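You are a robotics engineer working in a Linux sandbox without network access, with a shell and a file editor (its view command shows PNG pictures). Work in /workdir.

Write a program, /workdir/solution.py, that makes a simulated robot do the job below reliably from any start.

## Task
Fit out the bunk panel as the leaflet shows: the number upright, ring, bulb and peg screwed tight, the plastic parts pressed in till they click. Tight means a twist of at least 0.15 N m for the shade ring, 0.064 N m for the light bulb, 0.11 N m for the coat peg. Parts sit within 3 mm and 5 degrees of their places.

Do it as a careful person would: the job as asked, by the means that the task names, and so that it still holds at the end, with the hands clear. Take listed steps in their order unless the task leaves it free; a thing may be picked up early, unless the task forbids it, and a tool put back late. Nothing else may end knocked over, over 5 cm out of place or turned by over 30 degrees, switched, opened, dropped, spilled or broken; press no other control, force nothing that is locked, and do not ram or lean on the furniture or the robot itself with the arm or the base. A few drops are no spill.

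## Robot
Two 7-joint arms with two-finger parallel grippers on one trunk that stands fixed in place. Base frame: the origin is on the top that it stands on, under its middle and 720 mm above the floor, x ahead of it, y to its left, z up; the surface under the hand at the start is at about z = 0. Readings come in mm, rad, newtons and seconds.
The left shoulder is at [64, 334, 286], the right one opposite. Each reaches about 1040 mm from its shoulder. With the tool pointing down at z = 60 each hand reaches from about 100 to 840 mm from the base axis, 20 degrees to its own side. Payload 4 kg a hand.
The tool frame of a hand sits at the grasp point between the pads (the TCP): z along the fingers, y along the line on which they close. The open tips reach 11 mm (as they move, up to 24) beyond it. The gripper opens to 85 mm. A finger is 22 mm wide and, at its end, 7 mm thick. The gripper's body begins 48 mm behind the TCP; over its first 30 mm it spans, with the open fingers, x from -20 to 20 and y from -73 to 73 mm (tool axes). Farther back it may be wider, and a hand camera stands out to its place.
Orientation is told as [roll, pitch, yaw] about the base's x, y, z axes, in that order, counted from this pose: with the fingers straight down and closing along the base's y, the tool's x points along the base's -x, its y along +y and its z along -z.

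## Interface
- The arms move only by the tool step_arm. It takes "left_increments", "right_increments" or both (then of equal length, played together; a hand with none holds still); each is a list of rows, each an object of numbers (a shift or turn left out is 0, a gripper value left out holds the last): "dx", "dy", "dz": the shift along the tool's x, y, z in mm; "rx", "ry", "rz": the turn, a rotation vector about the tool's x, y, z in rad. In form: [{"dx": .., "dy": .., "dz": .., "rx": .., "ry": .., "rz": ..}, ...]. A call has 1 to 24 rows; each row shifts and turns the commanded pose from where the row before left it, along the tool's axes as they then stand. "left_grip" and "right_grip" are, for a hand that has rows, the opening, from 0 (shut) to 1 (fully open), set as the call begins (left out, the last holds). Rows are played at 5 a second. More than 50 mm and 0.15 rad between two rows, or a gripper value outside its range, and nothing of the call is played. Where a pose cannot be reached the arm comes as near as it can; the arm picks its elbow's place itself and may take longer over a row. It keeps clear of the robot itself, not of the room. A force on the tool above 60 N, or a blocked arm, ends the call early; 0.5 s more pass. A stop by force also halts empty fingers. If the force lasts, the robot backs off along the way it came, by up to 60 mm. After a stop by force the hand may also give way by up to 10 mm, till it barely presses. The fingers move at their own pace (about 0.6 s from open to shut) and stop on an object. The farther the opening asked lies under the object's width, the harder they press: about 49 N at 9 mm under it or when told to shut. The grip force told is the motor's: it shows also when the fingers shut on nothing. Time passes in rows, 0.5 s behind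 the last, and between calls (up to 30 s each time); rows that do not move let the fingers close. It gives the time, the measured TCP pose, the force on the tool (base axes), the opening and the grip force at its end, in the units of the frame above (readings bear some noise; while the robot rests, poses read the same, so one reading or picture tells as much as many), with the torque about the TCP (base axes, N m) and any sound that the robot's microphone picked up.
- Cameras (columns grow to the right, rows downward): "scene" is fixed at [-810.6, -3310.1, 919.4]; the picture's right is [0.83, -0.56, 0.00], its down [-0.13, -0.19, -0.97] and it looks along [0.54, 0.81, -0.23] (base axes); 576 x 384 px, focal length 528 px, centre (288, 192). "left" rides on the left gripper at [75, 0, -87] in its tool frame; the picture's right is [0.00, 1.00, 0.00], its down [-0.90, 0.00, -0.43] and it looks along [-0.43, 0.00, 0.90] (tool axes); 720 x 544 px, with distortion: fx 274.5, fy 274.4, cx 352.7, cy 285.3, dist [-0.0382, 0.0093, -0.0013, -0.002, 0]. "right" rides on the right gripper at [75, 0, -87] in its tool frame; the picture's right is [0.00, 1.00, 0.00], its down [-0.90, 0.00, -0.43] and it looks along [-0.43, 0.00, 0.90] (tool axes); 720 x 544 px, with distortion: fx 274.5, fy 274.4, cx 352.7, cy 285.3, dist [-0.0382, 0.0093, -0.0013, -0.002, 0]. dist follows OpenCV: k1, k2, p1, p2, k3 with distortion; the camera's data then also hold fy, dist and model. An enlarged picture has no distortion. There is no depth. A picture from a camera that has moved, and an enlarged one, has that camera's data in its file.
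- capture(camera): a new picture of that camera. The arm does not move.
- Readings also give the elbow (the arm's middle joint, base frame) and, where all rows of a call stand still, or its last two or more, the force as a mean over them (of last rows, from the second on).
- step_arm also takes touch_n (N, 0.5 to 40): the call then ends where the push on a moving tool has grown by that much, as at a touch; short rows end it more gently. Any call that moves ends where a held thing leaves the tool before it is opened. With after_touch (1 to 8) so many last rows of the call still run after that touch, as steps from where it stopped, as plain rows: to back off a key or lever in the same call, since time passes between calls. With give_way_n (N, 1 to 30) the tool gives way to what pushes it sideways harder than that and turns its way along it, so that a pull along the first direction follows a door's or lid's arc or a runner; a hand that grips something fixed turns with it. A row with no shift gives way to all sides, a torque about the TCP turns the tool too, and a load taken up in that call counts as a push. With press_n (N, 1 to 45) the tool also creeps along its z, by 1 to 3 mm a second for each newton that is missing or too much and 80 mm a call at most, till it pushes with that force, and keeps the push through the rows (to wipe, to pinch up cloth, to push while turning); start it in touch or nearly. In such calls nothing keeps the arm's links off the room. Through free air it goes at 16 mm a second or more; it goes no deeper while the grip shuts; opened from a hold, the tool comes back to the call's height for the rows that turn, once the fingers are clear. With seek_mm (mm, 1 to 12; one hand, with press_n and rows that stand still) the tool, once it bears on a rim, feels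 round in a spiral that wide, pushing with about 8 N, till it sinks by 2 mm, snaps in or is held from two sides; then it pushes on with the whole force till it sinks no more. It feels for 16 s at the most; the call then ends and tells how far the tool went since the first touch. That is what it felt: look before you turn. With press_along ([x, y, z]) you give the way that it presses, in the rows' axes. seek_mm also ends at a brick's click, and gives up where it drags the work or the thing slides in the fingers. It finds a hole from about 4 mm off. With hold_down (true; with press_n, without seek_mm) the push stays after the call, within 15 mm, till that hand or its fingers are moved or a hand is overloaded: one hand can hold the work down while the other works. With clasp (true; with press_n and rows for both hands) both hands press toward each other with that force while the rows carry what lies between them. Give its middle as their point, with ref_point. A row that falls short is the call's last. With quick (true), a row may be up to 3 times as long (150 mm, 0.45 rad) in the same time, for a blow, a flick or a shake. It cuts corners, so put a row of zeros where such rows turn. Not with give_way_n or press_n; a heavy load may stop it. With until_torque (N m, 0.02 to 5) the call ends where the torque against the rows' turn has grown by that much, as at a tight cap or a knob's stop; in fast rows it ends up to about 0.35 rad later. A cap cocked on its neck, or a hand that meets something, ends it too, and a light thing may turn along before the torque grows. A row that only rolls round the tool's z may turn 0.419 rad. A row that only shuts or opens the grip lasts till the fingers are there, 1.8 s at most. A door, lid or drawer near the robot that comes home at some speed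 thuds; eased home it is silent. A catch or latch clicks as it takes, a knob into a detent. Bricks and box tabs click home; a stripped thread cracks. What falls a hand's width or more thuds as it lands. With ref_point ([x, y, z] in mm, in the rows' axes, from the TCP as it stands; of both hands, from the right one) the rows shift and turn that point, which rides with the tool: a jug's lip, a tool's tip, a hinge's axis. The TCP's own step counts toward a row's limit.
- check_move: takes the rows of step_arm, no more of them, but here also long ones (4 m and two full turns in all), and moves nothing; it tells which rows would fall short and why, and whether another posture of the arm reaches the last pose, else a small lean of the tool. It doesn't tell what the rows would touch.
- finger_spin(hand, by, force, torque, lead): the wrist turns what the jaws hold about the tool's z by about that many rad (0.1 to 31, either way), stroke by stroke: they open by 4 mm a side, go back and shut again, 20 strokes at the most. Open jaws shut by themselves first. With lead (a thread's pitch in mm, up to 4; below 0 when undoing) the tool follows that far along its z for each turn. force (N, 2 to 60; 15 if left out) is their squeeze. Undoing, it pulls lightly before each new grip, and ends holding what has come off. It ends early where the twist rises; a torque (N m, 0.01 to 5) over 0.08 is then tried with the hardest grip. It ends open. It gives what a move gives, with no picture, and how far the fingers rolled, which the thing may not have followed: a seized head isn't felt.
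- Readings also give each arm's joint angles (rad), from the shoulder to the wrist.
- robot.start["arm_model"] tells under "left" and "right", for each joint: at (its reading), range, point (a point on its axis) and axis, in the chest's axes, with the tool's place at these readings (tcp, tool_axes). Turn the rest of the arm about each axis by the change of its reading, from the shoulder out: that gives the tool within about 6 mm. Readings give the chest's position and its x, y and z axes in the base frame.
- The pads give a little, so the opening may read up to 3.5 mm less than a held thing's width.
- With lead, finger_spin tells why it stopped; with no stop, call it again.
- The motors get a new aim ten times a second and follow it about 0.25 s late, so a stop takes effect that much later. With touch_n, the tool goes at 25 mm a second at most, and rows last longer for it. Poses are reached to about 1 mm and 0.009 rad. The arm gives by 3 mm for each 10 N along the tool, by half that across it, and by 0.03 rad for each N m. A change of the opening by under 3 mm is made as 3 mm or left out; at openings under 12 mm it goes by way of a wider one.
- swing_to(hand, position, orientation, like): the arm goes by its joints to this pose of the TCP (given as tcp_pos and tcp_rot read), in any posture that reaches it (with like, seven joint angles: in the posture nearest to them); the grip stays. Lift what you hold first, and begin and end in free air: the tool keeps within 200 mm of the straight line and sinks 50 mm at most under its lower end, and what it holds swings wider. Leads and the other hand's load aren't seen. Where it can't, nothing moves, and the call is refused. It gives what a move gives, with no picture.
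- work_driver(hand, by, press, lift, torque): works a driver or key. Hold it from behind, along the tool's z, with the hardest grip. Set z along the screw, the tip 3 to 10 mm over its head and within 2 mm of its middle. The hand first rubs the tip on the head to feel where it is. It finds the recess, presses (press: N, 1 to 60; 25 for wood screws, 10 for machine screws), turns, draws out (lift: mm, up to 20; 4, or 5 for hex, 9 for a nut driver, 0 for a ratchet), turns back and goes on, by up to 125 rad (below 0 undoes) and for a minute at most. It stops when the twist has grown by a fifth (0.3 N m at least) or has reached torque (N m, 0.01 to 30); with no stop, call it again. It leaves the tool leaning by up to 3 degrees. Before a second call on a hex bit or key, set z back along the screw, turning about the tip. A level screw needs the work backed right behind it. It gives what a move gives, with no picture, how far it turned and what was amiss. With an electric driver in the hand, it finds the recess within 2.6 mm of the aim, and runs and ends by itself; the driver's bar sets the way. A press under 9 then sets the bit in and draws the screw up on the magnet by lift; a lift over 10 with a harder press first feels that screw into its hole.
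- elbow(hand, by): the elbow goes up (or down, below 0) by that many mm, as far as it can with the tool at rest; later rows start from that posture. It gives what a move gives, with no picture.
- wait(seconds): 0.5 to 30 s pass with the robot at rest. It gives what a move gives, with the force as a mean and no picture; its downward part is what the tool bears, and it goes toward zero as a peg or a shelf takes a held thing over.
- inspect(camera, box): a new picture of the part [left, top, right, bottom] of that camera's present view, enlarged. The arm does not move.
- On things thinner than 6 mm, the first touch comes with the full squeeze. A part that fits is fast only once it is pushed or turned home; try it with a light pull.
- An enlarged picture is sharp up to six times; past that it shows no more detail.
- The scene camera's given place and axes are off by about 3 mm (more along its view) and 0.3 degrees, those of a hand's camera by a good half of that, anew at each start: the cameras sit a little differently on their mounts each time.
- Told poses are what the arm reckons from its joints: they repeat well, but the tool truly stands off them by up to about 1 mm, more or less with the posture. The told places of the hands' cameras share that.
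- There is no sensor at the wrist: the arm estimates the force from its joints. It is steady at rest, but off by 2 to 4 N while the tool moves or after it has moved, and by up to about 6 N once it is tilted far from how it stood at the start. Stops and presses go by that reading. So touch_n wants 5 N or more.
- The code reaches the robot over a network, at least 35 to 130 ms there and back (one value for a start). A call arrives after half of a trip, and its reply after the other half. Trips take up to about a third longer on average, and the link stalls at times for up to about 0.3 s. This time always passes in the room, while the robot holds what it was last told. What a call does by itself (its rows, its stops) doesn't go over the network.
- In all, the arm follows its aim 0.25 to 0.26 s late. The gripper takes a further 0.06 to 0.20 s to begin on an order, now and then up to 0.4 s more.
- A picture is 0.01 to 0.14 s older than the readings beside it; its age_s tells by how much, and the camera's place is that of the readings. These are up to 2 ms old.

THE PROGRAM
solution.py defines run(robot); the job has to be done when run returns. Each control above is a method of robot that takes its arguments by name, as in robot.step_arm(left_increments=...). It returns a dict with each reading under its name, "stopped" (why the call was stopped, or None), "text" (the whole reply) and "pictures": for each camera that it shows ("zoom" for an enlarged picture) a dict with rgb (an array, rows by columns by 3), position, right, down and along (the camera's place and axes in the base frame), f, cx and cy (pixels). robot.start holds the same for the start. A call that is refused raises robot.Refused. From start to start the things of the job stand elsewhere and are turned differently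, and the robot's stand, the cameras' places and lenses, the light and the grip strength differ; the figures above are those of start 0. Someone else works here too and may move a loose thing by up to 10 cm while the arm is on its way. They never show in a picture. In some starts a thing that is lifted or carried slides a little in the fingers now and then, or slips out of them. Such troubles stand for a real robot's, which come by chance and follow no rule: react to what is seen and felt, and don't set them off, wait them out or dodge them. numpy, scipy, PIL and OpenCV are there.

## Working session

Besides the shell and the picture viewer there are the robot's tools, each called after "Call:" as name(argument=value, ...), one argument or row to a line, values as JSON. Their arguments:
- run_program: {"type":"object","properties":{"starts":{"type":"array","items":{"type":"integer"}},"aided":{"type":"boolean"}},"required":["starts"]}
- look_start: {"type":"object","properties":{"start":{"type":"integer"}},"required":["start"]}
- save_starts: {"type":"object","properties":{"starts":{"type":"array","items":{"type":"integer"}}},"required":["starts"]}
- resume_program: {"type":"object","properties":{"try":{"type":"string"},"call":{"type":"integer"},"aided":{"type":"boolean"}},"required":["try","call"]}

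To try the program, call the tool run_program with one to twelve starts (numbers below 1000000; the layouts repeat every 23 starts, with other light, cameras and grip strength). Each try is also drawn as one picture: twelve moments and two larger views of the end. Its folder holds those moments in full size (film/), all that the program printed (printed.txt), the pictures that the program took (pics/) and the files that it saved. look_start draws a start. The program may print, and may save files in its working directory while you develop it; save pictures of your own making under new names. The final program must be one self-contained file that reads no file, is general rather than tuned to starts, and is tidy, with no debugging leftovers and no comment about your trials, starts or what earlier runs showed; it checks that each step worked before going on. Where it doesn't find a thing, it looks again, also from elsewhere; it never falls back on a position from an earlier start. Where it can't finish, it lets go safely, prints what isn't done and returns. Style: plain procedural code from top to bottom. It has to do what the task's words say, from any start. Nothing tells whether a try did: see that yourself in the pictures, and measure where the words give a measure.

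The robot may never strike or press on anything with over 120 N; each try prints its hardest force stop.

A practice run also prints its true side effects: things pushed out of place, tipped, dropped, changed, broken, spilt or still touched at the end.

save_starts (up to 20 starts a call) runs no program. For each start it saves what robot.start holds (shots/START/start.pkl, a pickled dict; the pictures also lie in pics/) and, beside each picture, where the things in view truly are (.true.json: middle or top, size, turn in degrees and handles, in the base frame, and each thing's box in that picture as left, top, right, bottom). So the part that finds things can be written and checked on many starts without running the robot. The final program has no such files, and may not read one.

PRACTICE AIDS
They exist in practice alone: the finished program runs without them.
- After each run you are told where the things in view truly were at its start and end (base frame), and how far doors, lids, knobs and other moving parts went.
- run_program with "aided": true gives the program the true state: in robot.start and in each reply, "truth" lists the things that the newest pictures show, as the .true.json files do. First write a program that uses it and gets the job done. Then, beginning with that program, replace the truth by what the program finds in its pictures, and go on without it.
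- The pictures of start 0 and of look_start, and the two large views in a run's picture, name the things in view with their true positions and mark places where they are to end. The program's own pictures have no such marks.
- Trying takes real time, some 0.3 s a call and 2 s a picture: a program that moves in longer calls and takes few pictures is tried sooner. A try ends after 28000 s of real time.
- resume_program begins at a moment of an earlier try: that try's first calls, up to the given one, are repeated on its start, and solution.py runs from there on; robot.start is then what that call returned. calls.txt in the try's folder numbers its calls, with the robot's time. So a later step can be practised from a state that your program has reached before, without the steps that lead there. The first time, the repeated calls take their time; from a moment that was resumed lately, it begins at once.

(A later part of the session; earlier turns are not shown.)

```bash
cd /workdir; cat src/d_kin.py src/e_travel.py
```

```text
# ---------------------------------------------------------------- the arms

UPPER_ARM, FOREARM, HAND_LENGTH = 420.8, 314.3, 309.5
JOINT_LOW = np.array([-2.9, -2.1, -2.9, 0.45, -2.8, -1.9, -2.75])
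JOINT_HIGH = np.array([2.9, 2.1, 2.9, 2.45, 2.8, 1.9, 2.75])
JOINT_STOP = np.array([3.03, 2.18, 3.03, 2.52, 3.03, 2.02, 3.03])


def joint_signs(job, hand):
    """The arms mirror each other; these signs make every joint turn the same way."""
    s = np.sign(job.arms[hand]["axis"][0][2])
    return np.array([s, 1, -s, 1, -s, 1, -s])


def shoulder(job, hand):
    return np.array([*job.arms[hand]["point"][0][:2], 0.0]) + job.chest


def forward(job, hand, joints):
    """The elbow's place and the tool's pose at these joint angles."""
    a = joints * joint_signs(job, hand)
    elbow = shift(*shoulder(job, hand)) @ turn(Z, a[0]) @ turn(Y, a[1]) @ shift(z=UPPER_ARM)
    wrist = elbow @ turn(Z, a[2]) @ turn(Y, a[3]) @ shift(z=FOREARM)
    return elbow[:3, 3], wrist @ turn(Z, a[4]) @ turn(Y, a[5]) @ turn(Z, a[6] + np.pi) @ shift(z=HAND_LENGTH)


def posture(job, hand, tool, near=None):
    """Joint angles, elbow up, that reach the tool pose well within the joints' ranges, or None.

    Of the wrist's two ways, that is taken which is nearer to the posture `near`, or else less twisted.
    """
    x, y, z = apply(tool, [0, 0, -HAND_LENGTH]) - shoulder(job, hand)
    reach = np.hypot(x, y)
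    cosine = (reach ** 2 + z ** 2 - UPPER_ARM ** 2 - FOREARM ** 2) / (2 * UPPER_ARM * FOREARM)
    if abs(cosine) > 1 or reach < 150:
        return None
    heading, bend = np.arctan2(y, x), np.arccos(cosine)
    lean = np.arctan2(reach, z) - np.arctan2(FOREARM * np.sin(bend), UPPER_ARM + FOREARM * cosine)
    rest = turn(Y, -lean - bend) @ turn(Z, -heading) @ tool
    least, ways = np.arctan(rest[1, 2] * rest[0, 2] / (rest[0, 2] ** 2 + 1e-9)), []
    for twist in (least, wrap(least + np.pi)):
        local = turn(Z, -twist) @ rest
        pitch = np.arctan2(local[0, 2], local[2, 2])
        roll = wrap(np.arctan2(local[1, 0], local[1, 1]) + np.pi)
        joints = np.array([heading, lean, 0, bend, twist, pitch, roll]) * joint_signs(job, hand)
        if np.all((joints > JOINT_LOW) & (joints < JOINT_HIGH)):
            if near is None:
                return joints
            ways.append(joints)
    return min(ways, key=lambda joints: np.linalg.norm(joints - near), default=None)


def follow(job, hand, joints, goal, elbow_up=False):
    """The joint angles that a straight move to this pose leads to, or None if it meets a joint's limit."""
    def offset(joints):
        tool, droop = forward(job, hand, joints)[1], np.clip(joints[2], -0.22, 0.22) - joints[2]
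        return np.r_[(goal - tool)[:3, 3] / 300, tool[:3, :3] @ rotation_between(tool, goal), droop * elbow_up]

    for _ in range(30):
        error = offset(joints)
        if np.linalg.norm(error) < 0.005:
            return joints
        slopes = np.column_stack([error - offset(joints + 1e-3 * e) for e in np.eye(7)]) / 1e-3
        step = slopes.T @ np.linalg.solve(slopes @ slopes.T + 1e-3 * np.eye(7), error)
        joints = joints + step * min(1.0, 0.15 / np.abs(step).max())
        if np.any(np.abs(joints) > JOINT_STOP):
            return None
    return None


def call(job, control, **arguments):
    """Work one of the robot's controls and keep its readings."""
    reply = getattr(job.robot, control)(**arguments)
    job.readings.update(reply)
    if job.at_work in CLICKING and any(sound in str(reply.get("heard")) for sound in ("snap", "click")):
        job.fast.add(job.at_work)
    return reply


def through(reply, hand):
    """Make sure that a move was not stopped."""
    if reply["stopped"]:
        raise Trouble(f"the {hand} arm did not get through ({reply['stopped']})")


def tool_pose(job, hand):
    pose = shift(*job.readings[hand + "_tcp_pos"])
    pose[:3, :3] = Rotation.from_euler("xyz", job.readings[hand + "_tcp_rot"]).as_matrix()
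    return pose @ DOWN


def joints_now(job, hand):
    return np.array(job.readings[hand + "_joint angles"])


def finger_gap(job, hand):
    return job.readings[hand + "_finger_gap"]


def rows_between(start, goal, pace):
    """Rows for a straight move, each at most `pace` mm long."""
    way, rotation = goal[:3, 3] - start[:3, 3], rotation_between(start, goal)
    count = int(max(1, np.ceil(np.linalg.norm(way) / pace), np.ceil(np.linalg.norm(rotation) / 0.12)))
    rows = []
    for i in range(count):
        axes = (start @ turn(rotation, i / count))[:3, :3]
        values = np.r_[axes.T @ way, rotation] / count
        rows.append(dict(zip(("dx", "dy", "dz", "rx", "ry", "rz"), values.tolist())))
    return rows


def play(job, hand, rows, opening=None, **options):
    """Play rows on one hand, with the fingers set to `opening` mm. Gives the last reply."""
    if opening is not None:
        options[hand + "_grip"] = float(np.clip(opening / 85, 0, 1))
    for i in range(0, len(rows), 24):
        reply = call(job, "step_arm", **{hand + "_increments": rows[i:i + 24]}, **options)
        if reply["stopped"]:
            break
    return reply


def move(job, hand, goal, pace=35.0, **options):
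    return play(job, hand, rows_between(tool_pose(job, hand), goal, pace), **options)


def set_fingers(job, hand, opening):
    return play(job, hand, [{}] * 3, opening)


def swing(job, hand, joints):
    """Go by the joints into this posture. Tells whether the robot found a way."""
    goal = forward(job, hand, joints)[1]
    angles = Rotation.from_matrix((goal @ DOWN)[:3, :3]).as_euler("xyz")
    try:
        reply = call(job, "swing_to", hand=hand, position=goal[:3, 3].tolist(), orientation=angles.tolist(),
                     like=joints.tolist())
    except job.robot.Refused:
        return False
    through(reply, hand)
    return True


# ---------------------------------------------------------------- keeping clear

PARKED = {hand: shift(300, side * 565, 330) @ turn(Z, -side * np.pi / 2) @ DOWN for hand, side in zip(HANDS, (1, -1))}


@lru_cache(maxsize=None)
def hand_spheres(*gaps):
    """Spheres (x, y, z, radius) in the tool's frame that cover the hand at each of these openings."""
    half = [(0, 50, -68, 23), (0, 18, -68, 23), (0, 48, -90, 18), (58, 18, -158, 38)]
    half += [(-47, 10, z, 11.5) for z in (-88, -108)]
    for gap in gaps:
        tip, pad = tip_reach(gap), gap / 2
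        half += [(x, pad + y, tip - 1, 1) for x in (-10, -3, 3, 10) for y in (1, 6)]
        half += [(x, pad + 3.5, tip - z, 3.5) for x in (-7.5, 0, 7.5) for z in (5, 12, 19, 26, 34)]
        half += [(0, pad + 8, tip - z, 7.5) for z in (14, 24, 34)]
        half += [(x, pad + 18, tip - 54, 17) for x in (-5, 5)]
    body = [(82, 0, -103, 30), (50, 0, -108, 25), (0, 0, -108, 44)] + [(0, 0, -z, 55) for z in (150, 190, 230, 270)]
    return np.vstack([half, np.array(half) * [1, -1, 1, 1], body])


def carried_spheres(job, hand):
    """Spheres in the tool's frame that cover the hand as it is, with what it holds."""
    spheres = hand_spheres(round(finger_gap(job, hand)))
    if job.held is None or job.held.hand != hand:
        return spheres
    outline = SHAPES[job.held.name].edges[:, 0]
    outline = apply(inverse(job.held.grip), outline[::len(outline) // 150 + 1])
    return np.vstack([spheres, np.column_stack([outline, np.zeros(len(outline))])])


def outside(model, points):
    """About how far outside a model each of these points in its frame lies."""
    return np.min([(points @ body.planes[:, :3].T + body.planes[:, 3]).max(axis=1) for body in model.solids], axis=0)


def clearance(job, centres, radii, skip=()):
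    """The least room between these spheres and the things on the table, up to 40 mm."""
    least = 40.0
    for model, pose in [(FIXTURES, np.eye(4)), *scenery(job, *skip)]:
        local = (centres - pose[:3, 3]) @ pose[:3, :3]
        near = np.linalg.norm(local - model.middle, axis=1) - radii < model.radius + least
        if near.any():
            least = min(least, np.min(outside(model, local[near]) - radii[near]))
    return least


def scenery(job, *skip):
    """The models and poses of all the things whose places are known, but for these."""
    return [(SHAPES[name], pose) for name, pose in job.places.items() if name not in skip]


def other_hand(hand):
    return HANDS[1 - HANDS.index(hand)]


def arm_spheres(job, hand, tool, spheres, joints):
    """Centres and radii of spheres that cover the hand at this pose, and the arm behind it."""
    elbow, wrist = forward(job, hand, joints)[0], apply(tool, [0, 0, -HAND_LENGTH])
    arm = np.vstack([np.linspace(shoulder(job, hand), elbow, 7)[3:], np.linspace(elbow, wrist, 6)[1:]])
    return np.vstack([apply(tool, spheres[:, :3]), arm]), np.r_[spheres[:, 3], np.full(len(arm), 60)]


def over_table(tool, spheres):
    return np.min(spheres[:, :3] @ tool[2, :3] - spheres[:, 3]) + tool[2, 3]


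def room_at(job, hand, tool, spheres, skip=(), joints=None):
    """The room that hand and arm have with the tool at this pose; below 0 where they don't fit or reach."""
    if joints is None and over_table(tool, spheres) > 1:
        joints = posture(job, hand, tool)
    if joints is None or over_table(tool, spheres) <= 1:
        return -100.0
    centres, radii = arm_spheres(job, hand, tool, spheres, joints)
    parked, parked_radii = job.parked[other_hand(hand)]
    return min(clearance(job, centres, radii, skip), np.min(cdist(centres, parked) - radii[:, None] - parked_radii))


def straight_way(job, hand, joints, start, goal, spheres, margin=12):
    """The joint angles at the end of a straight move, or None if it isn't clear."""
    last = follow(job, hand, joints, goal)
    if last is None:
        return None
    rooms = [room_at(job, hand, between(start, goal, share), spheres, joints=joints + share * (last - joints))
             for share in np.linspace(0, 1, int(distance(start, goal) / 20 + angle_between(start, goal) / 0.15) + 2)]
    return last if min(rooms) >= min(margin, rooms[0] - 1, rooms[-1] - 1) else None


def sweep(first, last):
    """About how far the hand goes in a swing between these postures."""
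    return np.linalg.norm((last - first) * [700, 700, 350, 550, 250, 350, 100])


def swing_room(job, hand, joints, spheres):
    tool = forward(job, hand, joints)[1]
    room = min(room_at(job, hand, tool, spheres, joints=joints), over_table(tool, spheres))
    return room if np.all((tool[:3, 3] > [*TABLE_LOW - 100, 0]) & (tool[:3, 3] < [*TABLE_HIGH, 520])) else -100.0


def swing_route(job, hand, first, last, spheres, margin, tries):
    """Postures that lead from the first to the last by swings with this much room, or None.

    Where the direct swing isn't clear, random routes are grown from both ends till they meet.
    """
    ends = [(end, max(swing_room(job, hand, end, spheres), 1) - 1) for end in (first, last)]

    def farthest(start, aim):
        share, room, reached = 0.0, 10, start
        while share < 1:
            share = min(1.0, share + max(room, 6) / (sweep(start, aim) + 1))
            joints = start + share * (aim - start)
            room = swing_room(job, hand, joints, spheres)
            if room < min(margin, *(there + 0.04 * sweep(joints, end) for end, there in ends)):
                return reached
            reached = joints
        return aim

    route, trees = [first, last] if farthest(first, last) is last else None, ([[first]], [[last]])
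    for i in range(tries if route is None else 0):
        scatter = job.random.normal(size=7) * [0.4, 0.4, 0, 0.4, 0.8, 0.8, 0.5] * job.random.uniform(0.2, 1.5)
        aim = np.clip(first + job.random.beta(0.4, 0.4) * (last - first) + scatter, JOINT_LOW, JOINT_HIGH)
        for tree in trees[::1 if i % 2 else -1]:
            branch = min(tree, key=lambda branch: sweep(branch[-1], aim))
            aim = farthest(branch[-1], aim)
            if aim is not branch[-1]:
                tree.append(branch + [aim])
        if trees[0][-1][-1] is trees[1][-1][-1]:
            route = trees[0][-1] + trees[1][-1][-2::-1]
            break
    if route is None:
        return None
    short = [0]
    while short[-1] < len(route) - 1:
        short.append(next(k for k in range(len(route) - 1, 0, -1)
                          if k == short[-1] + 1 or farthest(route[short[-1]], route[k]) is route[k]))
    return [route[k] for k in short[1:]]


def swing_along(job, hand, route):
    """Swing through these postures, in arcs gentle enough for the robot to take as they are. Tells whether it did."""
    for joints in route:
        path = np.array([forward(job, hand, on)[1][:3, 3] for on in np.linspace(joints_now(job, hand), joints, 20)])
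        bulge = np.linalg.norm(path - np.linspace(path[0], path[-1], len(path)), axis=1).max()
        sag = min(path[0, 2], path[-1, 2]) - path[:, 2].min()
        stages = np.linspace(joints_now(job, hand), joints, int(np.sqrt(max(bulge / 150, sag / 30))) + 2)
        if not all(swing(job, hand, stage) for stage in stages[1:]):
            return False
    return True


def raised(job, hand, pose, height):
    """The pose lifted to this height, and drawn toward the shoulder if the arm's reach asks for it."""
    pose = shift(z=max(0.0, height - pose[2, 3])) @ pose
    inward = unit((shoulder(job, hand) - apply(pose, [0, 0, -HAND_LENGTH])) * [1, 1, 0])
    for pull in (0, 50, 100, 170, -50):
        if posture(job, hand, shift(*(pull * inward)) @ pose) is not None:
            return shift(*(pull * inward)) @ pose
    return pose


def go(job, hand, goal, **options):
    """A straight move that has to get through."""
    for slack in (0.2, 2.0):
        if distance(tool_pose(job, hand), goal) > slack or angle_between(tool_pose(job, hand), goal) > slack / 70:
            through(move(job, hand, goal, **options), hand)
    if distance(tool_pose(job, hand), goal) > 8:
        raise Trouble(f"the {hand} arm did not get there")


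def lowest(job, hand, tool, spheres, margin):
    """The least height at which the tool, turned as it is, has this much room at its place."""
    tool = shift(z=margin - over_table(tool, spheres)) @ tool
    while tool[2, 3] < 420:
        lack = margin - room_at(job, hand, tool, spheres)
        if lack < 1:
            return tool[2, 3]
        tool = shift(z=np.clip(lack, 8, 60)) @ tool
    return np.inf


def low_way(job, hand, goal, spheres, margin):
    """Tool poses that lead round things, or just over them, to the goal. None if there is no such way."""
    start, joints = tool_pose(job, hand), joints_now(job, hand)
    last, way = posture(job, hand, goal, joints), (goal[:3, 3] - start[:3, 3]) * [1, 1, 0]
    count = int(max(np.linalg.norm(way) / 25, np.abs(last - joints).max() / 0.13)) + 2
    lanes = np.arange(-6, 7)
    poses = np.empty((count, len(lanes), 4, 4))
    for i, share in enumerate(np.linspace(0, 1, count)):
        turned = start if i == 0 else goal if i == count - 1 else forward(job, hand, joints + share * (last - joints))[1]
        for k, lane in enumerate(lanes):
            poses[i, k] = turned
            poses[i, k, :3, 3] = start[:3, 3] + share * way + 30 * lane * unit(np.cross(Z, way))
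            in_reach = abs(lane) <= min(i, count - 1 - i)
            poses[i, k, 2, 3] = lowest(job, hand, poses[i, k], spheres, margin) if in_reach else np.inf
    change = np.abs(lanes[:, None] - lanes)
    change = np.where(change > 1, np.inf, 12.0 * change)
    totals = [poses[0, :, 2, 3]]
    for heights in poses[1:, :, 2, 3]:
        totals.append(heights + (totals[-1] + change).min(axis=1))
    if totals[-1].min() == np.inf:
        return None
    chosen = [totals[-1].argmin()]
    for total in totals[-2::-1]:
        chosen.insert(0, (total + change[chosen[0]]).argmin())
    path, steps = poses[np.arange(count), chosen], np.abs(np.arange(count)[:, None] - np.arange(count))
    path[:, 2, 3] = (np.maximum(path[:, 2, 3], np.r_[start[2, 3], np.zeros(count - 2), goal[2, 3]])
                     - 25 * np.maximum(steps - 1, 0)).max(axis=1)
    return path


def creep(job, hand, goal, margin=14):
    """Bring the tool to a pose by a low way with this much room. Tells whether there was one.

    The elbow drifts aside as the tool turns, so the way is split into legs and the elbow raised between them.
    """
    spheres, joints = carried_spheres(job, hand), joints_now(job, hand)
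    path, legs = low_way(job, hand, goal, spheres, margin), [[]]
    if path is None or straight_way(job, hand, joints, tool_pose(job, hand), path[0], spheres, 3) is None:
        return False
    for pose in path:
        joints = follow(job, hand, joints, pose)
        if joints is None or room_at(job, hand, pose, spheres, joints=joints) < margin / 2:
            return False
        legs[-1].append(pose)
        upright = follow(job, hand, joints, pose, elbow_up=True) if abs(joints[2]) > 0.4 else None
        if upright is not None:
            joints = upright
            legs.append([])
    if straight_way(job, hand, joints, path[-1], goal, spheres, 3) is None:
        return False
    legs[-1].append(goal)
    for leg in legs:
        if leg is not legs[0]:
            through(call(job, "elbow", hand=hand, by=300), hand)
        steps = zip([tool_pose(job, hand), *leg], leg)
        through(play(job, hand, [row for a, b in steps for row in rows_between(a, b, 36)]), hand)
    go(job, hand, goal)
    return True


def fly(job, hand, goal, height, margin=18, tries=0):
    """Rise toward this height, swing over with this much room and come down to a pose. Tells whether there was a way."""
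    spheres = carried_spheres(job, hand)

    def highest(pose, joints):
        for level in np.arange(height, pose[2, 3], -30):
            up = raised(job, hand, pose, level)
            there = straight_way(job, hand, joints, pose, up, spheres)
            if there is not None and room_at(job, hand, up, spheres, joints=there) > margin:
                return up, there
        return pose, joints

    up, first = highest(tool_pose(job, hand), joints_now(job, hand))
    _, last = highest(goal, posture(job, hand, goal, first if job.held else None))
    route = swing_route(job, hand, first, last, spheres, margin, tries)
    if route is None:
        return False
    go(job, hand, up)
    if not swing_along(job, hand, route):
        return False
    go(job, hand, goal)
    return True


def travel(job, hand, goal):
    """Bring the tool to this pose by a clear way, with the other arm parked. A held part is carried low."""
    other = other_hand(hand)
    if goal is not PARKED[hand] and distance(tool_pose(job, other), PARKED[other]) > 20:
        travel(job, other, PARKED[other])
    start, joints, laden = tool_pose(job, hand), joints_now(job, hand), job.held is not None and job.held.hand == hand
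    wanted = posture(job, hand, goal, joints if laden else None)
    if wanted is None:
        raise Trouble(f"the {hand} arm does not reach")
    if np.abs(wanted - joints).max() < 1.0 and not (laden and distance(start, goal) > 40):
        last = straight_way(job, hand, joints, start, goal, carried_spheres(job, hand))
        if last is not None and (laden or np.abs(wanted - last).max() < 0.3):
            return go(job, hand, goal)
    if not (laden and creep(job, hand, goal)
            or any(fly(job, hand, goal, height) for height in (0, 70, 100, 130, 170, 220, 280, 340))
            or any(fly(job, hand, goal, height, margin, 600) for height, margin in ((130, 18), (100, 12), (0, 7)))
            or creep(job, hand, goal)):
        raise Trouble(f"no clear way for the {hand} arm")
```

```bash
cd /workdir; cat src/f_look.py src/g_plan.py
```

```text
# ---------------------------------------------------------------- looking round

FOUND, SURE = 0.1, 0.25
IN_BLOCK = {"ledge": shift(0, 50, 4), BRACKETS[0]: shift(-70, -42, 4), BRACKETS[1]: shift(10, -42, 4)}
STEADY = np.array([3, 3, 1.0, 0.003, 0.003, 0.03])


def sight_line(heading, elevation):
    return np.array([np.cos(heading) * np.cos(elevation), np.sin(heading) * np.cos(elevation), np.sin(elevation)])


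def viewpoints(job, name, point, directions, span, hands=HANDS):
    """New hands and tool poses that see a thing at this point from `span` mm off, the best first."""
    options, around = [], point + circle(18, 0, corners=6)
    for rank, direction in enumerate(directions):
        eye = point + span * direction
        blocked = np.any([hidden(eye, around, model.solids, pose, 0.0)
                          for model, pose in [(FIXTURES, np.eye(4)), *scenery(job, name)]], axis=0).mean()
        facing = shift(*eye) @ turn(np.cross(Z, direction), 1 / np.sinc(np.arccos(direction[2]) / np.pi))
        for hand, roll in product(hands, np.radians(np.arange(0, 360, 30))):
            tool = facing @ turn(Z, roll) @ DOWN @ shift(*-job.mount[hand][:3, 3])
            if room_at(job, hand, tool, hand_spheres(85)) > 25:
                effort = np.abs(posture(job, hand, tool) - joints_now(job, hand)) @ [3, 2, 1, 2, 1, 1, 0.5]
                same = any(np.linalg.norm(earlier - eye) < 0.37 * span for earlier in job.eyes[-2:])
                options.append((effort + 0.3 * rank + 25 * blocked + 20 * same, hand, tool))
    return [option[1:] for option in sorted(options, key=lambda option: option[0])]


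def look_at(job, name, point, directions, span, margin):
    """A picture of what lies within `margin` mm of a point, from one of these directions."""
    for hand, tool in viewpoints(job, name, point, directions, span)[:1]:
        travel(job, hand, tool)
        return take_picture(job, hand, point[None], margin)
    raise Trouble(f"no place to look at the {name} from")


def survey(job, x=300):
    """Pictures of the whole table."""
    pictures = []
    for hand in HANDS:
        for y in (45, 305, 565):
            tool = PARKED[hand].copy()
            tool[:2, 3] = x, np.sign(tool[1, 3]) * y
            if room_at(job, hand, tool, hand_spheres(85)) > 25:
                travel(job, hand, tool)
                pictures.append(take_picture(job, hand))
    return pictures


def sighting(job, picture):
    """Points on the panel's edges and the pixels at which a picture shows them, or None."""
    panel, others, spread = SHAPES["panel"], scenery(job, "panel"), np.array([4, 4, 3, 0.01, 0.01, 0.01])
    guesses = [shift(*offset) @ job.places["panel"] for offset in (0 * X, 7 * X, -7 * X, 7 * Y, -7 * Y)]
    pose, agreement = leading([measure(panel, guess, [picture], spread, others, reach=7.0) for guess in guesses], 1)[0]
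    points = visible_edges(panel, pose, picture, others)[0][::4]
    if agreement < 0.65 or len(points) < 60:
        return None
    return SimpleNamespace(picture=picture, points=points, pixels=project(picture, apply(pose, points)),
                           noise=0.3 * np.sqrt(len(points)) * picture.f / 250)


def calibrate(job, pictures):
    """Work out how the hands' cameras sit on their mounts, from views of the panel."""
    sightings, rough = list(filter(None, (sighting(job, picture) for picture in pictures))), job.places["panel"]

    def poses(values):
        errors = {hand: nudge(step * [1.5, 1.5, 1.5, 0.003, 0.003, 0.003])
                  for hand, step in zip(HANDS, values[:12].reshape(2, 6))}
        return errors, shift(*(rough[:2, 3] + values[12:14])) @ turn(Z, heading_of(rough) + values[14] / 100)

    def misfit(values):
        errors, panel = poses(values)
        misses = [values[:12], 0.1 * values[12:]]
        for seen in sightings:
            view = SimpleNamespace(pose=seen.picture.told @ errors[seen.picture.hand], f=seen.picture.f,
                                   centre=seen.picture.centre)
            misses.append((project(view, apply(panel, seen.points)) - seen.pixels).ravel() / seen.noise)
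        return np.concatenate(misses)

    job.camera_error, job.places["panel"] = poses(least_squares(misfit, np.zeros(15)).x)
    for picture in pictures:
        picture.pose = picture.told @ job.camera_error[picture.hand]


def calibration_views(job, hand):
    """Two pictures of the panel with the hand turned round in between."""
    directions = [Z] + [sight_line(heading, 1.3) for heading in (np.pi, np.pi / 2, -np.pi / 2)]
    tools = [tool for _, tool in viewpoints(job, "panel", job.places["panel"][:3, 3], directions, 280, [hand])]
    pictures = []
    for tool in tools[:1] + [tool for tool in tools if angle_between(tool, tools[0]) > 2.5][:1]:
        travel(job, hand, tool)
        pictures.append(take_picture(job, hand, apply(job.places["panel"], SHAPES["panel"].corners)))
    return pictures


def free_spots(pictures):
    """Points where these pictures show bare table all round."""
    spots = []
    for x in range(160, 560, 60):
        for y in range(-600, 601, 60):
            for picture in pictures:
                pixels = project(picture, np.vstack([circle(radius, 0, x, y) for radius in (25, 50)])).astype(int)
                if np.all((pixels >= 0) & (pixels < picture.rgb.shape[1::-1])) and \
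                        picture.colours["table"][pixels[:, 1], pixels[:, 0]].mean() > 0.9:
                    spots.append((x, y))
                    break
    return spots


def nearest_twin(name, pose, like):
    """Of the poses that look the same as this one, the nearest to `like`."""
    symmetry = SHAPES[name].symmetry
    twins = [pose @ turn(Z, 2 * np.pi * i / symmetry) for i in range(symmetry)]
    if name in MODULES:
        twins += [twin @ END_FOR_END for twin in twins]
    return min(twins, key=lambda twin: angle_between(twin, like))


def confirmed(job, name, pose, pictures):
    """The pose measured anew if these pictures show the thing about there, else None."""
    model, others = SHAPES[name], scenery(job, name)
    pose, agreement = measure(model, pose, pictures, STEADY, others)
    contrast = colour_contrast(model, pose, colour_views(model, pictures, others, level=1.0))
    return pose if agreement + min(contrast, 0.3) > 0.65 else None


def locate(job, name, pictures):
    """Search pictures for a thing and note its place. Tells whether it was found."""
    pose = None
    if name in IN_BLOCK and "block" in job.places:
        pose = confirmed(job, name, job.places["block"] @ IN_BLOCK[name], pictures)
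    if pose is None:
        spots = list(product(range(150, 700, 100), range(-500, 501, 100))) if name == "leaflet" else None
        pose, score = search(SHAPES[name], pictures, scenery(job, name), spots)
        if score < FOUND:
            return False
    job.places[name] = pose
    return True


def stock_block(job, pictures):
    """See which way round the block stands, and note the parts in its slots."""
    views = colour_views(SHAPES["ledge"], pictures, scenery(job), level=1.0)
    job.places["block"] = max((job.places["block"] @ turn(Z, yaw) for yaw in (0, np.pi)),
                              key=lambda side: colour_contrast(SHAPES["ledge"], side @ IN_BLOCK["ledge"], views))
    for name, slot in IN_BLOCK.items():
        pose = confirmed(job, name, job.places["block"] @ slot, pictures)
        job.places[name] = job.places["block"] @ slot if pose is None else pose


def first_look(job):
    """Park both arms, survey the table, calibrate the cameras and find everything."""
    for hand in sorted(HANDS, key=lambda hand: -abs(tool_pose(job, hand)[1, 3])):
        go(job, hand, raised(job, hand, tool_pose(job, hand), 340))
        travel(job, hand, PARKED[hand])
    pictures = []
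    for x in (300, 230, 370):
        pictures += survey(job, x)
        if all([locate(job, name, pictures) for name in ("leaflet", "panel", "block")][:2]):
            break
    else:
        raise Trouble("the panel was not found")
    for hand in HANDS:
        pictures += calibration_views(job, hand)
    for _ in range(2):
        calibrate(job, pictures)
    if locate(job, "block", pictures):
        stock_block(job, pictures)
    for name in SHAPES:
        if name not in job.places:
            locate(job, name, pictures)
    job.spots = free_spots(pictures)


# ---------------------------------------------------------------- reading marks

def face_shades(picture, pose, points):
    pixels = project(picture, apply(pose, points)).astype(np.float32)
    return cv2.remap(cv2.GaussianBlur(picture.rgb, (0, 0), 1.0), pixels, None, cv2.INTER_LINEAR)


def face_grid(half_x, half_y, z):
    x, y = np.meshgrid(np.arange(-half_x, half_x + 0.1, 0.5), np.arange(-half_y, half_y + 0.1, 0.5))
    return np.dstack([x, y, np.full(x.shape, z)])


def turned_by_number(pose, picture):
    """The tile's pose with its y pointing up the number, or None if the number can't be read."""
    grid = face_grid(15, 15, 23)
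    figure = np.zeros(grid.shape[:2], np.float32)
    cv2.fillPoly(figure, [np.rint(2 * SEVEN[:, :2] + 30).astype(np.int32)], 1)
    poses = [pose @ turn(Z, i * np.pi / 2) for i in range(4)]
    likeness = [np.corrcoef(face_shades(picture, p, grid)[..., 1].ravel(), figure.ravel())[0, 1] for p in poses]
    return poses[np.argmax(likeness)] if max(likeness) > 0.6 else None


def turned_by_face(pose, picture):
    """The module's pose with its z toward the marked end, or None if neither end shows well."""
    for end in (pose, pose @ END_FOR_END):
        if unit(picture.pose[:3, 3] - apply(end, 30 * Z)) @ end[:3, 2] > 0.45:
            shades = np.log(face_shades(picture, end, face_grid(7, 11, 30)) + 25)
            shades -= cv2.GaussianBlur(shades, (0, 0), 5)
            roughness = np.percentile(np.abs(shades).max(axis=2), 97)
            return end if roughness > 0.4 else end @ END_FOR_END
    return None


def leaning_in_stand(job, pose, picture):
    """The bulb's pose with the globe where it is and, if the stand is under it, the cap in the stand's hole."""
    stand, agreement = measure(SHAPES["stand"], job.places["stand"], [picture], STEADY, scenery(job, "stand"))
    globe = apply(pose, GLOBE_AT)
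    axis = unit(globe - apply(stand if agreement > 0.55 else job.places["stand"], 14.5 * Z))
    return about(globe, turn(np.cross(pose[:3, 2], axis))) @ pose if axis[2] > 0.95 else pose


def turned_by_plug(pose, picture):
    """The upright holder's pose turned as its square plug is, or None if the plug doesn't show well."""
    def sharpness(pose):
        points, normals, _ = visible_edges(SHAPES["holder"], pose, picture, ())
        low = points[:, 2] < 13
        pixels = project(picture, apply(pose, points[low]))
        strength = edge_strength(picture, pixels, normals[low], np.arange(-1.0, 2.0)).max(axis=1) if low.any() else 0
        return np.sum(strength / (strength + 15)) / (low.sum() + 3)

    poses = [pose @ turn(Z, yaw) for yaw in np.radians(np.arange(-45, 45))]
    scores = np.convolve(np.tile([sharpness(p) for p in poses], 3), np.hanning(7) / 3, "same")[90:180]
    return poses[scores.argmax()] if scores.max() > np.median(scores) + 0.12 else None


# ---------------------------------------------------------------- choosing grips

def sides(count, width, point, first=0.0, skew=0.0):
    """Frames at this point whose y is a line on which the fingers can close, each with the part's width there."""
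    return [(shift(*point) @ turn(Z, first + 2 * np.pi * i / count) @ turn(X, skew), width) for i in range(count)]


def gripping(depth, tips, fitting_sides, other_sides=(), leans=(0,), flat=False):
    """How a part is held.

    The pads bear round the point of one of the sides, with their tips up to `depth` past it. A flat part
    may also be held by just a corner of the pads. To be fitted, the part is held from above at one of
    these leans, with the tips at the height `tips`.
    """
    depths = [depth * share for share in (1, 0.7, 0.4, 0)] + ([-2, -3.5, -5, -6.5] if flat else [])
    return SimpleNamespace(depths=depths, tips=tips, sides=fitting_sides, leans=np.radians(leans),
                           all_sides=[*fitting_sides, *other_sides])


QUARTER = np.pi / 2
PLATE_LEANS = (0, -15, 15, -30, 30)
GRIPPING = {
    "holder": gripping(10, 26, sides(ROUND, 26, 36 * Z), sides(ROUND, 48, 18 * Z)),
    "shade": gripping(9, 4, sides(ROUND, 58.4, 12.5 * Z), sides(12, 58, 6.5 * Z), flat=True),
    "ring": gripping(9, 13.5, sides(ROUND, 36.6, 13 * Z)),
    "bulb": gripping(14, 33, sides(ROUND, 45, GLOBE_AT),
                     sides(ROUND, 45, GLOBE_AT, skew=0.5) + sides(ROUND, 45, GLOBE_AT, skew=-0.5)),
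    "frame": gripping(5, 9.5, sides(2, 4.4, (BAY_PITCH / 2, 0, 15), QUARTER)),
    **{name: gripping(8, 19, sides(2, 32, 15 * Z), sides(2, 24, 15 * Z, QUARTER) + sides(2, 30, 15 * Z, skew=QUARTER)
                      + sides(2, 30, 15 * Z, skew=-QUARTER)) for name in MODULES},
    "cover": gripping(4, 3, sides(2, 58, 7 * Z), flat=True),
    "peg": gripping(9, 23, sides(ROUND, 30, 32 * Z), sides(12, 22, 7 * Z)),
    "tile": gripping(7, 14.5, sides(4, 36, 17.5 * Z), sides(4, 28, 6 * Z), flat=True),
    **{name: gripping(10, 46, sides(2, 9, (0, 2, 55), QUARTER), sides(2, 64, (0, 2, 9)), PLATE_LEANS, True)
       for name in BRACKETS},
    "ledge": gripping(10, 48, sides(2, 9, 57 * Z), sides(2, 68, 34 * Z, skew=QUARTER), PLATE_LEANS, True),
}


def seating(at, z, turns):
    """Where a part sits on the panel, in all its ways round."""
    return [shift(*at, z) @ turn(Z, 2 * np.pi * i / turns) for i in range(turns)]


SEATS = {
    "holder": seating(LAMP_AT, 10, 4),
    "shade": seating(LAMP_AT, 32, ROUND),
    "ring": seating(LAMP_AT, 34, ROUND),
    "bulb": seating(LAMP_AT, 38, ROUND),
    "frame": seating(FRAME_AT, 10, 2),
    **{name: seating((FRAME_AT[0] + i * BAY_PITCH, FRAME_AT[1]), 14, 2) for i, name in enumerate(MODULES, -1)},
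    "cover": seating(FRAME_AT, 27, 2),
    "peg": seating(STUD_AT, 24, ROUND),
    "tile": seating(TILE_AT, 12, 1),
    **{name: seating((side * SLOT_X, SLOT_Y), 9, 1) for side, name in zip((-1, 1), BRACKETS)},
    "ledge": seating((0, SLOT_Y + 18), 24, 1),
}
# How high over its seat a part stands on the start of its thread, the pitch, and the twist (N m) to end with.
THREADS = {"ring": SimpleNamespace(start=6.5, pitch=2.0, twist=0.25),
           "bulb": SimpleNamespace(start=8.4, pitch=2.8, twist=0.1),
           "peg": SimpleNamespace(start=3.5, pitch=1.0, twist=0.17)}
STEEPEST = np.radians(61)
APPROACH = 65.0


def tilt(pose):
    return np.arccos(np.clip(pose[2, 2], -1, 1))


def lean_of(tool):
    return np.pi - tilt(tool)


def base_pose(job, base):
    return np.eye(4) if base is None else job.places[base]


def seats_for(job, name):
    """The poses on the panel that are right for a part."""
    return SEATS[name][:1 if name == "frame" and name in job.read else None]


def grip_pose(side, lean, depth, width):
    """The tool's pose in the part's frame."""
    return side @ turn(Y, lean) @ DOWN @ shift(z=depth - tip_reach(width))


def awkwardness(job, hand, tool, gaps, name):
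    """How tight a squeeze it is to bring the tool here along its z; infinite where it can't be done."""
    spheres, back = hand_spheres(*(round(gap) for gap in gaps)), tool @ shift(z=-APPROACH)
    in_bays = name == "frame" and gaps[0] < 10
    room = room_at(job, hand, tool, spheres, [name, "panel"] if in_bays else [name])
    if room < 1.5 or room_at(job, hand, back, spheres, [name]) < 8:
        return np.inf
    joints, before = posture(job, hand, tool), posture(job, hand, back)
    if np.abs(joints - before).max() > 1.2 or room_at(job, hand, between(tool, back, 0.4), spheres, [name]) < 2:
        return np.inf
    if room_at(job, hand, shift(z=30) @ tool, spheres, [name]) < 2:
        return np.inf
    strain = np.maximum(0, np.maximum(JOINT_LOW + 0.35 - joints, joints - JOINT_HIGH + 0.35)).sum()
    return 8 / (room + 1) + 2 * strain + 0.15 * abs(joints[6])


def taking(job, name, pose, hand, grip, width):
    """One way to take a part, with its cost."""
    tool = pose @ grip
    cost, opening = min((awkwardness(job, hand, tool, (width, width + spare), name) + 9 / spare - 0.5, width + spare)
                        for spare in (16, 9))
    here, there = tool_pose(job, hand), tool @ shift(z=-APPROACH)
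    cost += min(1.5, distance(here, there) / 100 + 2 * angle_between(here, there)) + job.setbacks * job.random.random()
    return SimpleNamespace(hand=hand, grip=grip, width=width, opening=opening, cost=cost,
                           joints=posture(job, hand, tool))


def bound_for(job, plan, base, seat, cost):
    """A way to take a part and bring it to this pose on a base.

    The less the joints turn on the way, the better. A wrist that has to bend through straight is worst.
    """
    there = posture(job, plan.hand, base_pose(job, base) @ seat @ plan.grip, plan.joints)
    if there is None:
        cost = np.inf
    else:
        cost += 0.15 * np.linalg.norm(there - plan.joints) ** 1.5 + 4 * (there[5] * plan.joints[5] < 0.1)
    return SimpleNamespace(**{**vars(plan), "base": base, "seat": seat, "cost": cost})


def plan_fitting(job, name, pose):
    """The best way to take an upright part from this pose straight to its seat, or None."""
    how, plans, seatings = GRIPPING[name], [], {}
    for hand, (side, width), lean in product(HANDS, how.sides, how.leans) if tilt(pose) < 0.2 else ():
        grip = grip_pose(side, lean, side[2, 3] - how.tips, width)
        plan = taking(job, name, pose, hand, grip, width)
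        for seat in seats_for(job, name) if plan.cost < np.inf else ():
            tool = job.places["panel"] @ seat @ grip
            key = hand, lean, *np.rint(tool[:2, 0] * 20)
            if key not in seatings:
                seatings[key] = awkwardness(job, hand, tool, (width, width + 9), name)
            if seatings[key] < np.inf:
                plans.append(bound_for(job, plan, "panel", seat, plan.cost + seatings[key] + 7 * abs(lean)))
    return min((plan for plan in plans if plan.cost < np.inf), key=lambda plan: plan.cost, default=None)


def reaches(job, hand, spot):
    """Whether this hand can come straight down on a spot."""
    return all(any(posture(job, hand, shift(*spot, z) @ turn(Z, yaw) @ DOWN) is not None for yaw in (0, np.pi))
               for z in (20, 80))


def staging_places(job, name, pose, rest):
    """Where a part could be set down in this rest: the name of a base and a pose on it, the nearest first."""
    yaws = [turn(Z, yaw) for yaw in np.radians(np.arange(0, 360, 30))]
    if name == "bulb" and tilt(rest) < 0.1:
        return [("stand", yaw @ rest) for yaw in yaws if "stand" in job.places]
    goal, reach = (job.places["panel"] @ SEATS[name][0])[:2, 3], SHAPES[name].radius + 25
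    spots = [spot for spot in job.spots if clearance(job, np.array([[*spot, 15]]), np.array([reach]), [name]) > 0]
    fitters = [hand for hand in HANDS if reaches(job, hand, goal)]
    spots.sort(key=lambda spot: np.linalg.norm(spot - pose[:2, 3]) + 0.7 * np.linalg.norm(spot - goal)
               + 60 * job.setbacks * job.random.random()
               + 1000 * (tilt(pose) < 0.2 and not any(reaches(job, hand, spot) for hand in fitters)))
    return [(None, shift(*spot) @ yaw @ rest) for spot in spots[:40] for yaw in yaws]


@lru_cache(maxsize=None)
def grips_well(name, rank, lean, depth):
    """Whether the open fingers pass the part itself, and the shut ones bear on it with enough of their pads."""
    model, (side, width) = SHAPES[name], GRIPPING[name].all_sides[rank]
    if name == "frame":
        return abs(lean) < 0.6
    grip, shut, opened = grip_pose(side, lean, depth, width), hand_spheres(round(width)), hand_spheres(round(width + 9))
    for spheres, back, least in [(shut, 0, -1.0)] + [(opened, back, 1.0) for back in range(0, 40, 4)]:
        if np.min(outside(model, apply(grip @ shift(z=-back), spheres[:, :3])) - spheres[:, 3]) < least:
            return False
    pad = np.array(list(product(range(-10, 11), [width / 2], tip_reach(width) - np.arange(0.5, 30))))
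    return all(np.sum(outside(model, apply(grip, pad * [1, sign, 1])) < 1) > 25 for sign in (-1, 1))


def takings(job, name, pose):
    """All the ways in which a part at this pose can be taken."""
    how, plans = GRIPPING[name], []
    slope = max(0.13, min(abs((pose @ side)[2, 1]) for side, _ in how.all_sides) + 0.05)
    for rank, (side, width) in enumerate(how.all_sides):
        for hand, lean in product(HANDS, np.radians(np.arange(-180, 180, 15))):
            tool = pose @ grip_pose(side, lean, 0, width)
            if abs(tool[2, 1]) > slope or lean_of(tool) > STEEPEST or posture(job, hand, tool) is None:
                continue
            for depth in (depth for depth in how.depths if grips_well(name, rank, lean, depth)):
                plan = taking(job, name, pose, hand, grip_pose(side, lean, depth, width), width)
                shallow = 1.5 * (1 - max(depth, 0) / how.depths[0]) - 0.1 * min(depth, 0)
                plan.cost += shallow + lean_of(tool) ** 2 + (rank >= len(how.sides))
                plans.append(plan)
    return [plan for plan in plans if plan.cost < np.inf]


def placing_of(name, goal):
    """A key that is the same for poses of a part that look about alike."""
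    return tuple(np.rint(np.r_[goal[:2, 3] / 10, goal[:2, 2] * 5, goal[:2, 0] * 5 * (SHAPES[name].symmetry < 4)]))


def stagings(job, name, pose, plans, rest, ruled_out=()):
    """Ways to take a part by one of these plans and set it down in this rest, roughly the best first."""
    turns = SHAPES[name].symmetry if tilt(rest) > 0.1 else 1
    twins = [turn(Z, 2 * np.pi * i / turns) for i in range(turns)]
    options = [(plan.cost + lean_of(rest @ twin @ plan.grip) ** 2 + 3 * abs((rest @ twin @ plan.grip)[2, 1]), plan, twin)
               for plan in plans for twin in twins if lean_of(rest @ twin @ plan.grip) < STEEPEST]
    places = staging_places(job, name, pose, rest)
    ways = [(cost + k / 60, i, k) for i, (cost, _, _) in enumerate(options) for k in range(len(places))]
    for cost, i, k in sorted(ways)[:50000]:
        (_, plan, twin), (base, seat) = options[i], places[k]
        goal = base_pose(job, base) @ seat @ twin
        if placing_of(name, goal) not in ruled_out:
            cost += awkwardness(job, plan.hand, goal @ plan.grip, (plan.width, plan.width + 18), name)
            if cost < np.inf:
                yield bound_for(job, plan, base, seat @ twin, cost)


def plan_staging(job, name, pose):
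    """A way to stand a part where it can be taken for fitting, or else to lay it where it can be stood up."""
    plans = takings(job, name, pose)
    for rest in sorted((rest for rest in SHAPES[name].rests if tilt(rest) < tilt(pose) + 0.3), key=tilt):
        ruled_out = set()
        ways = stagings(job, name, pose, plans, rest, ruled_out)
        for _ in range(12):
            for plan in sorted(islice(ways, 300), key=lambda plan: plan.cost):
                goal = base_pose(job, plan.base) @ plan.seat
                if placing_of(name, goal) not in ruled_out and len(ruled_out) < 30 and leads_on(job, name, pose, goal):
                    return plan
                ruled_out.add(placing_of(name, goal))
            if len(ruled_out) >= 30:
                break
    return None


def leads_on(job, name, pose, goal):
    """Whether a part at `goal` is a step nearer to being fitted than at `pose`."""
    if tilt(goal) < 0.1:
        return plan_fitting(job, name, goal) is not None
    if tilt(goal) < tilt(pose) - 0.3:
        return True
    plans = [plan for plan in takings(job, name, goal) if plan.cost < 7]
    return any(next(stagings(job, name, goal, plans, rest), None)
               for rest in SHAPES[name].rests if tilt(rest) < tilt(goal) - 0.3)
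```

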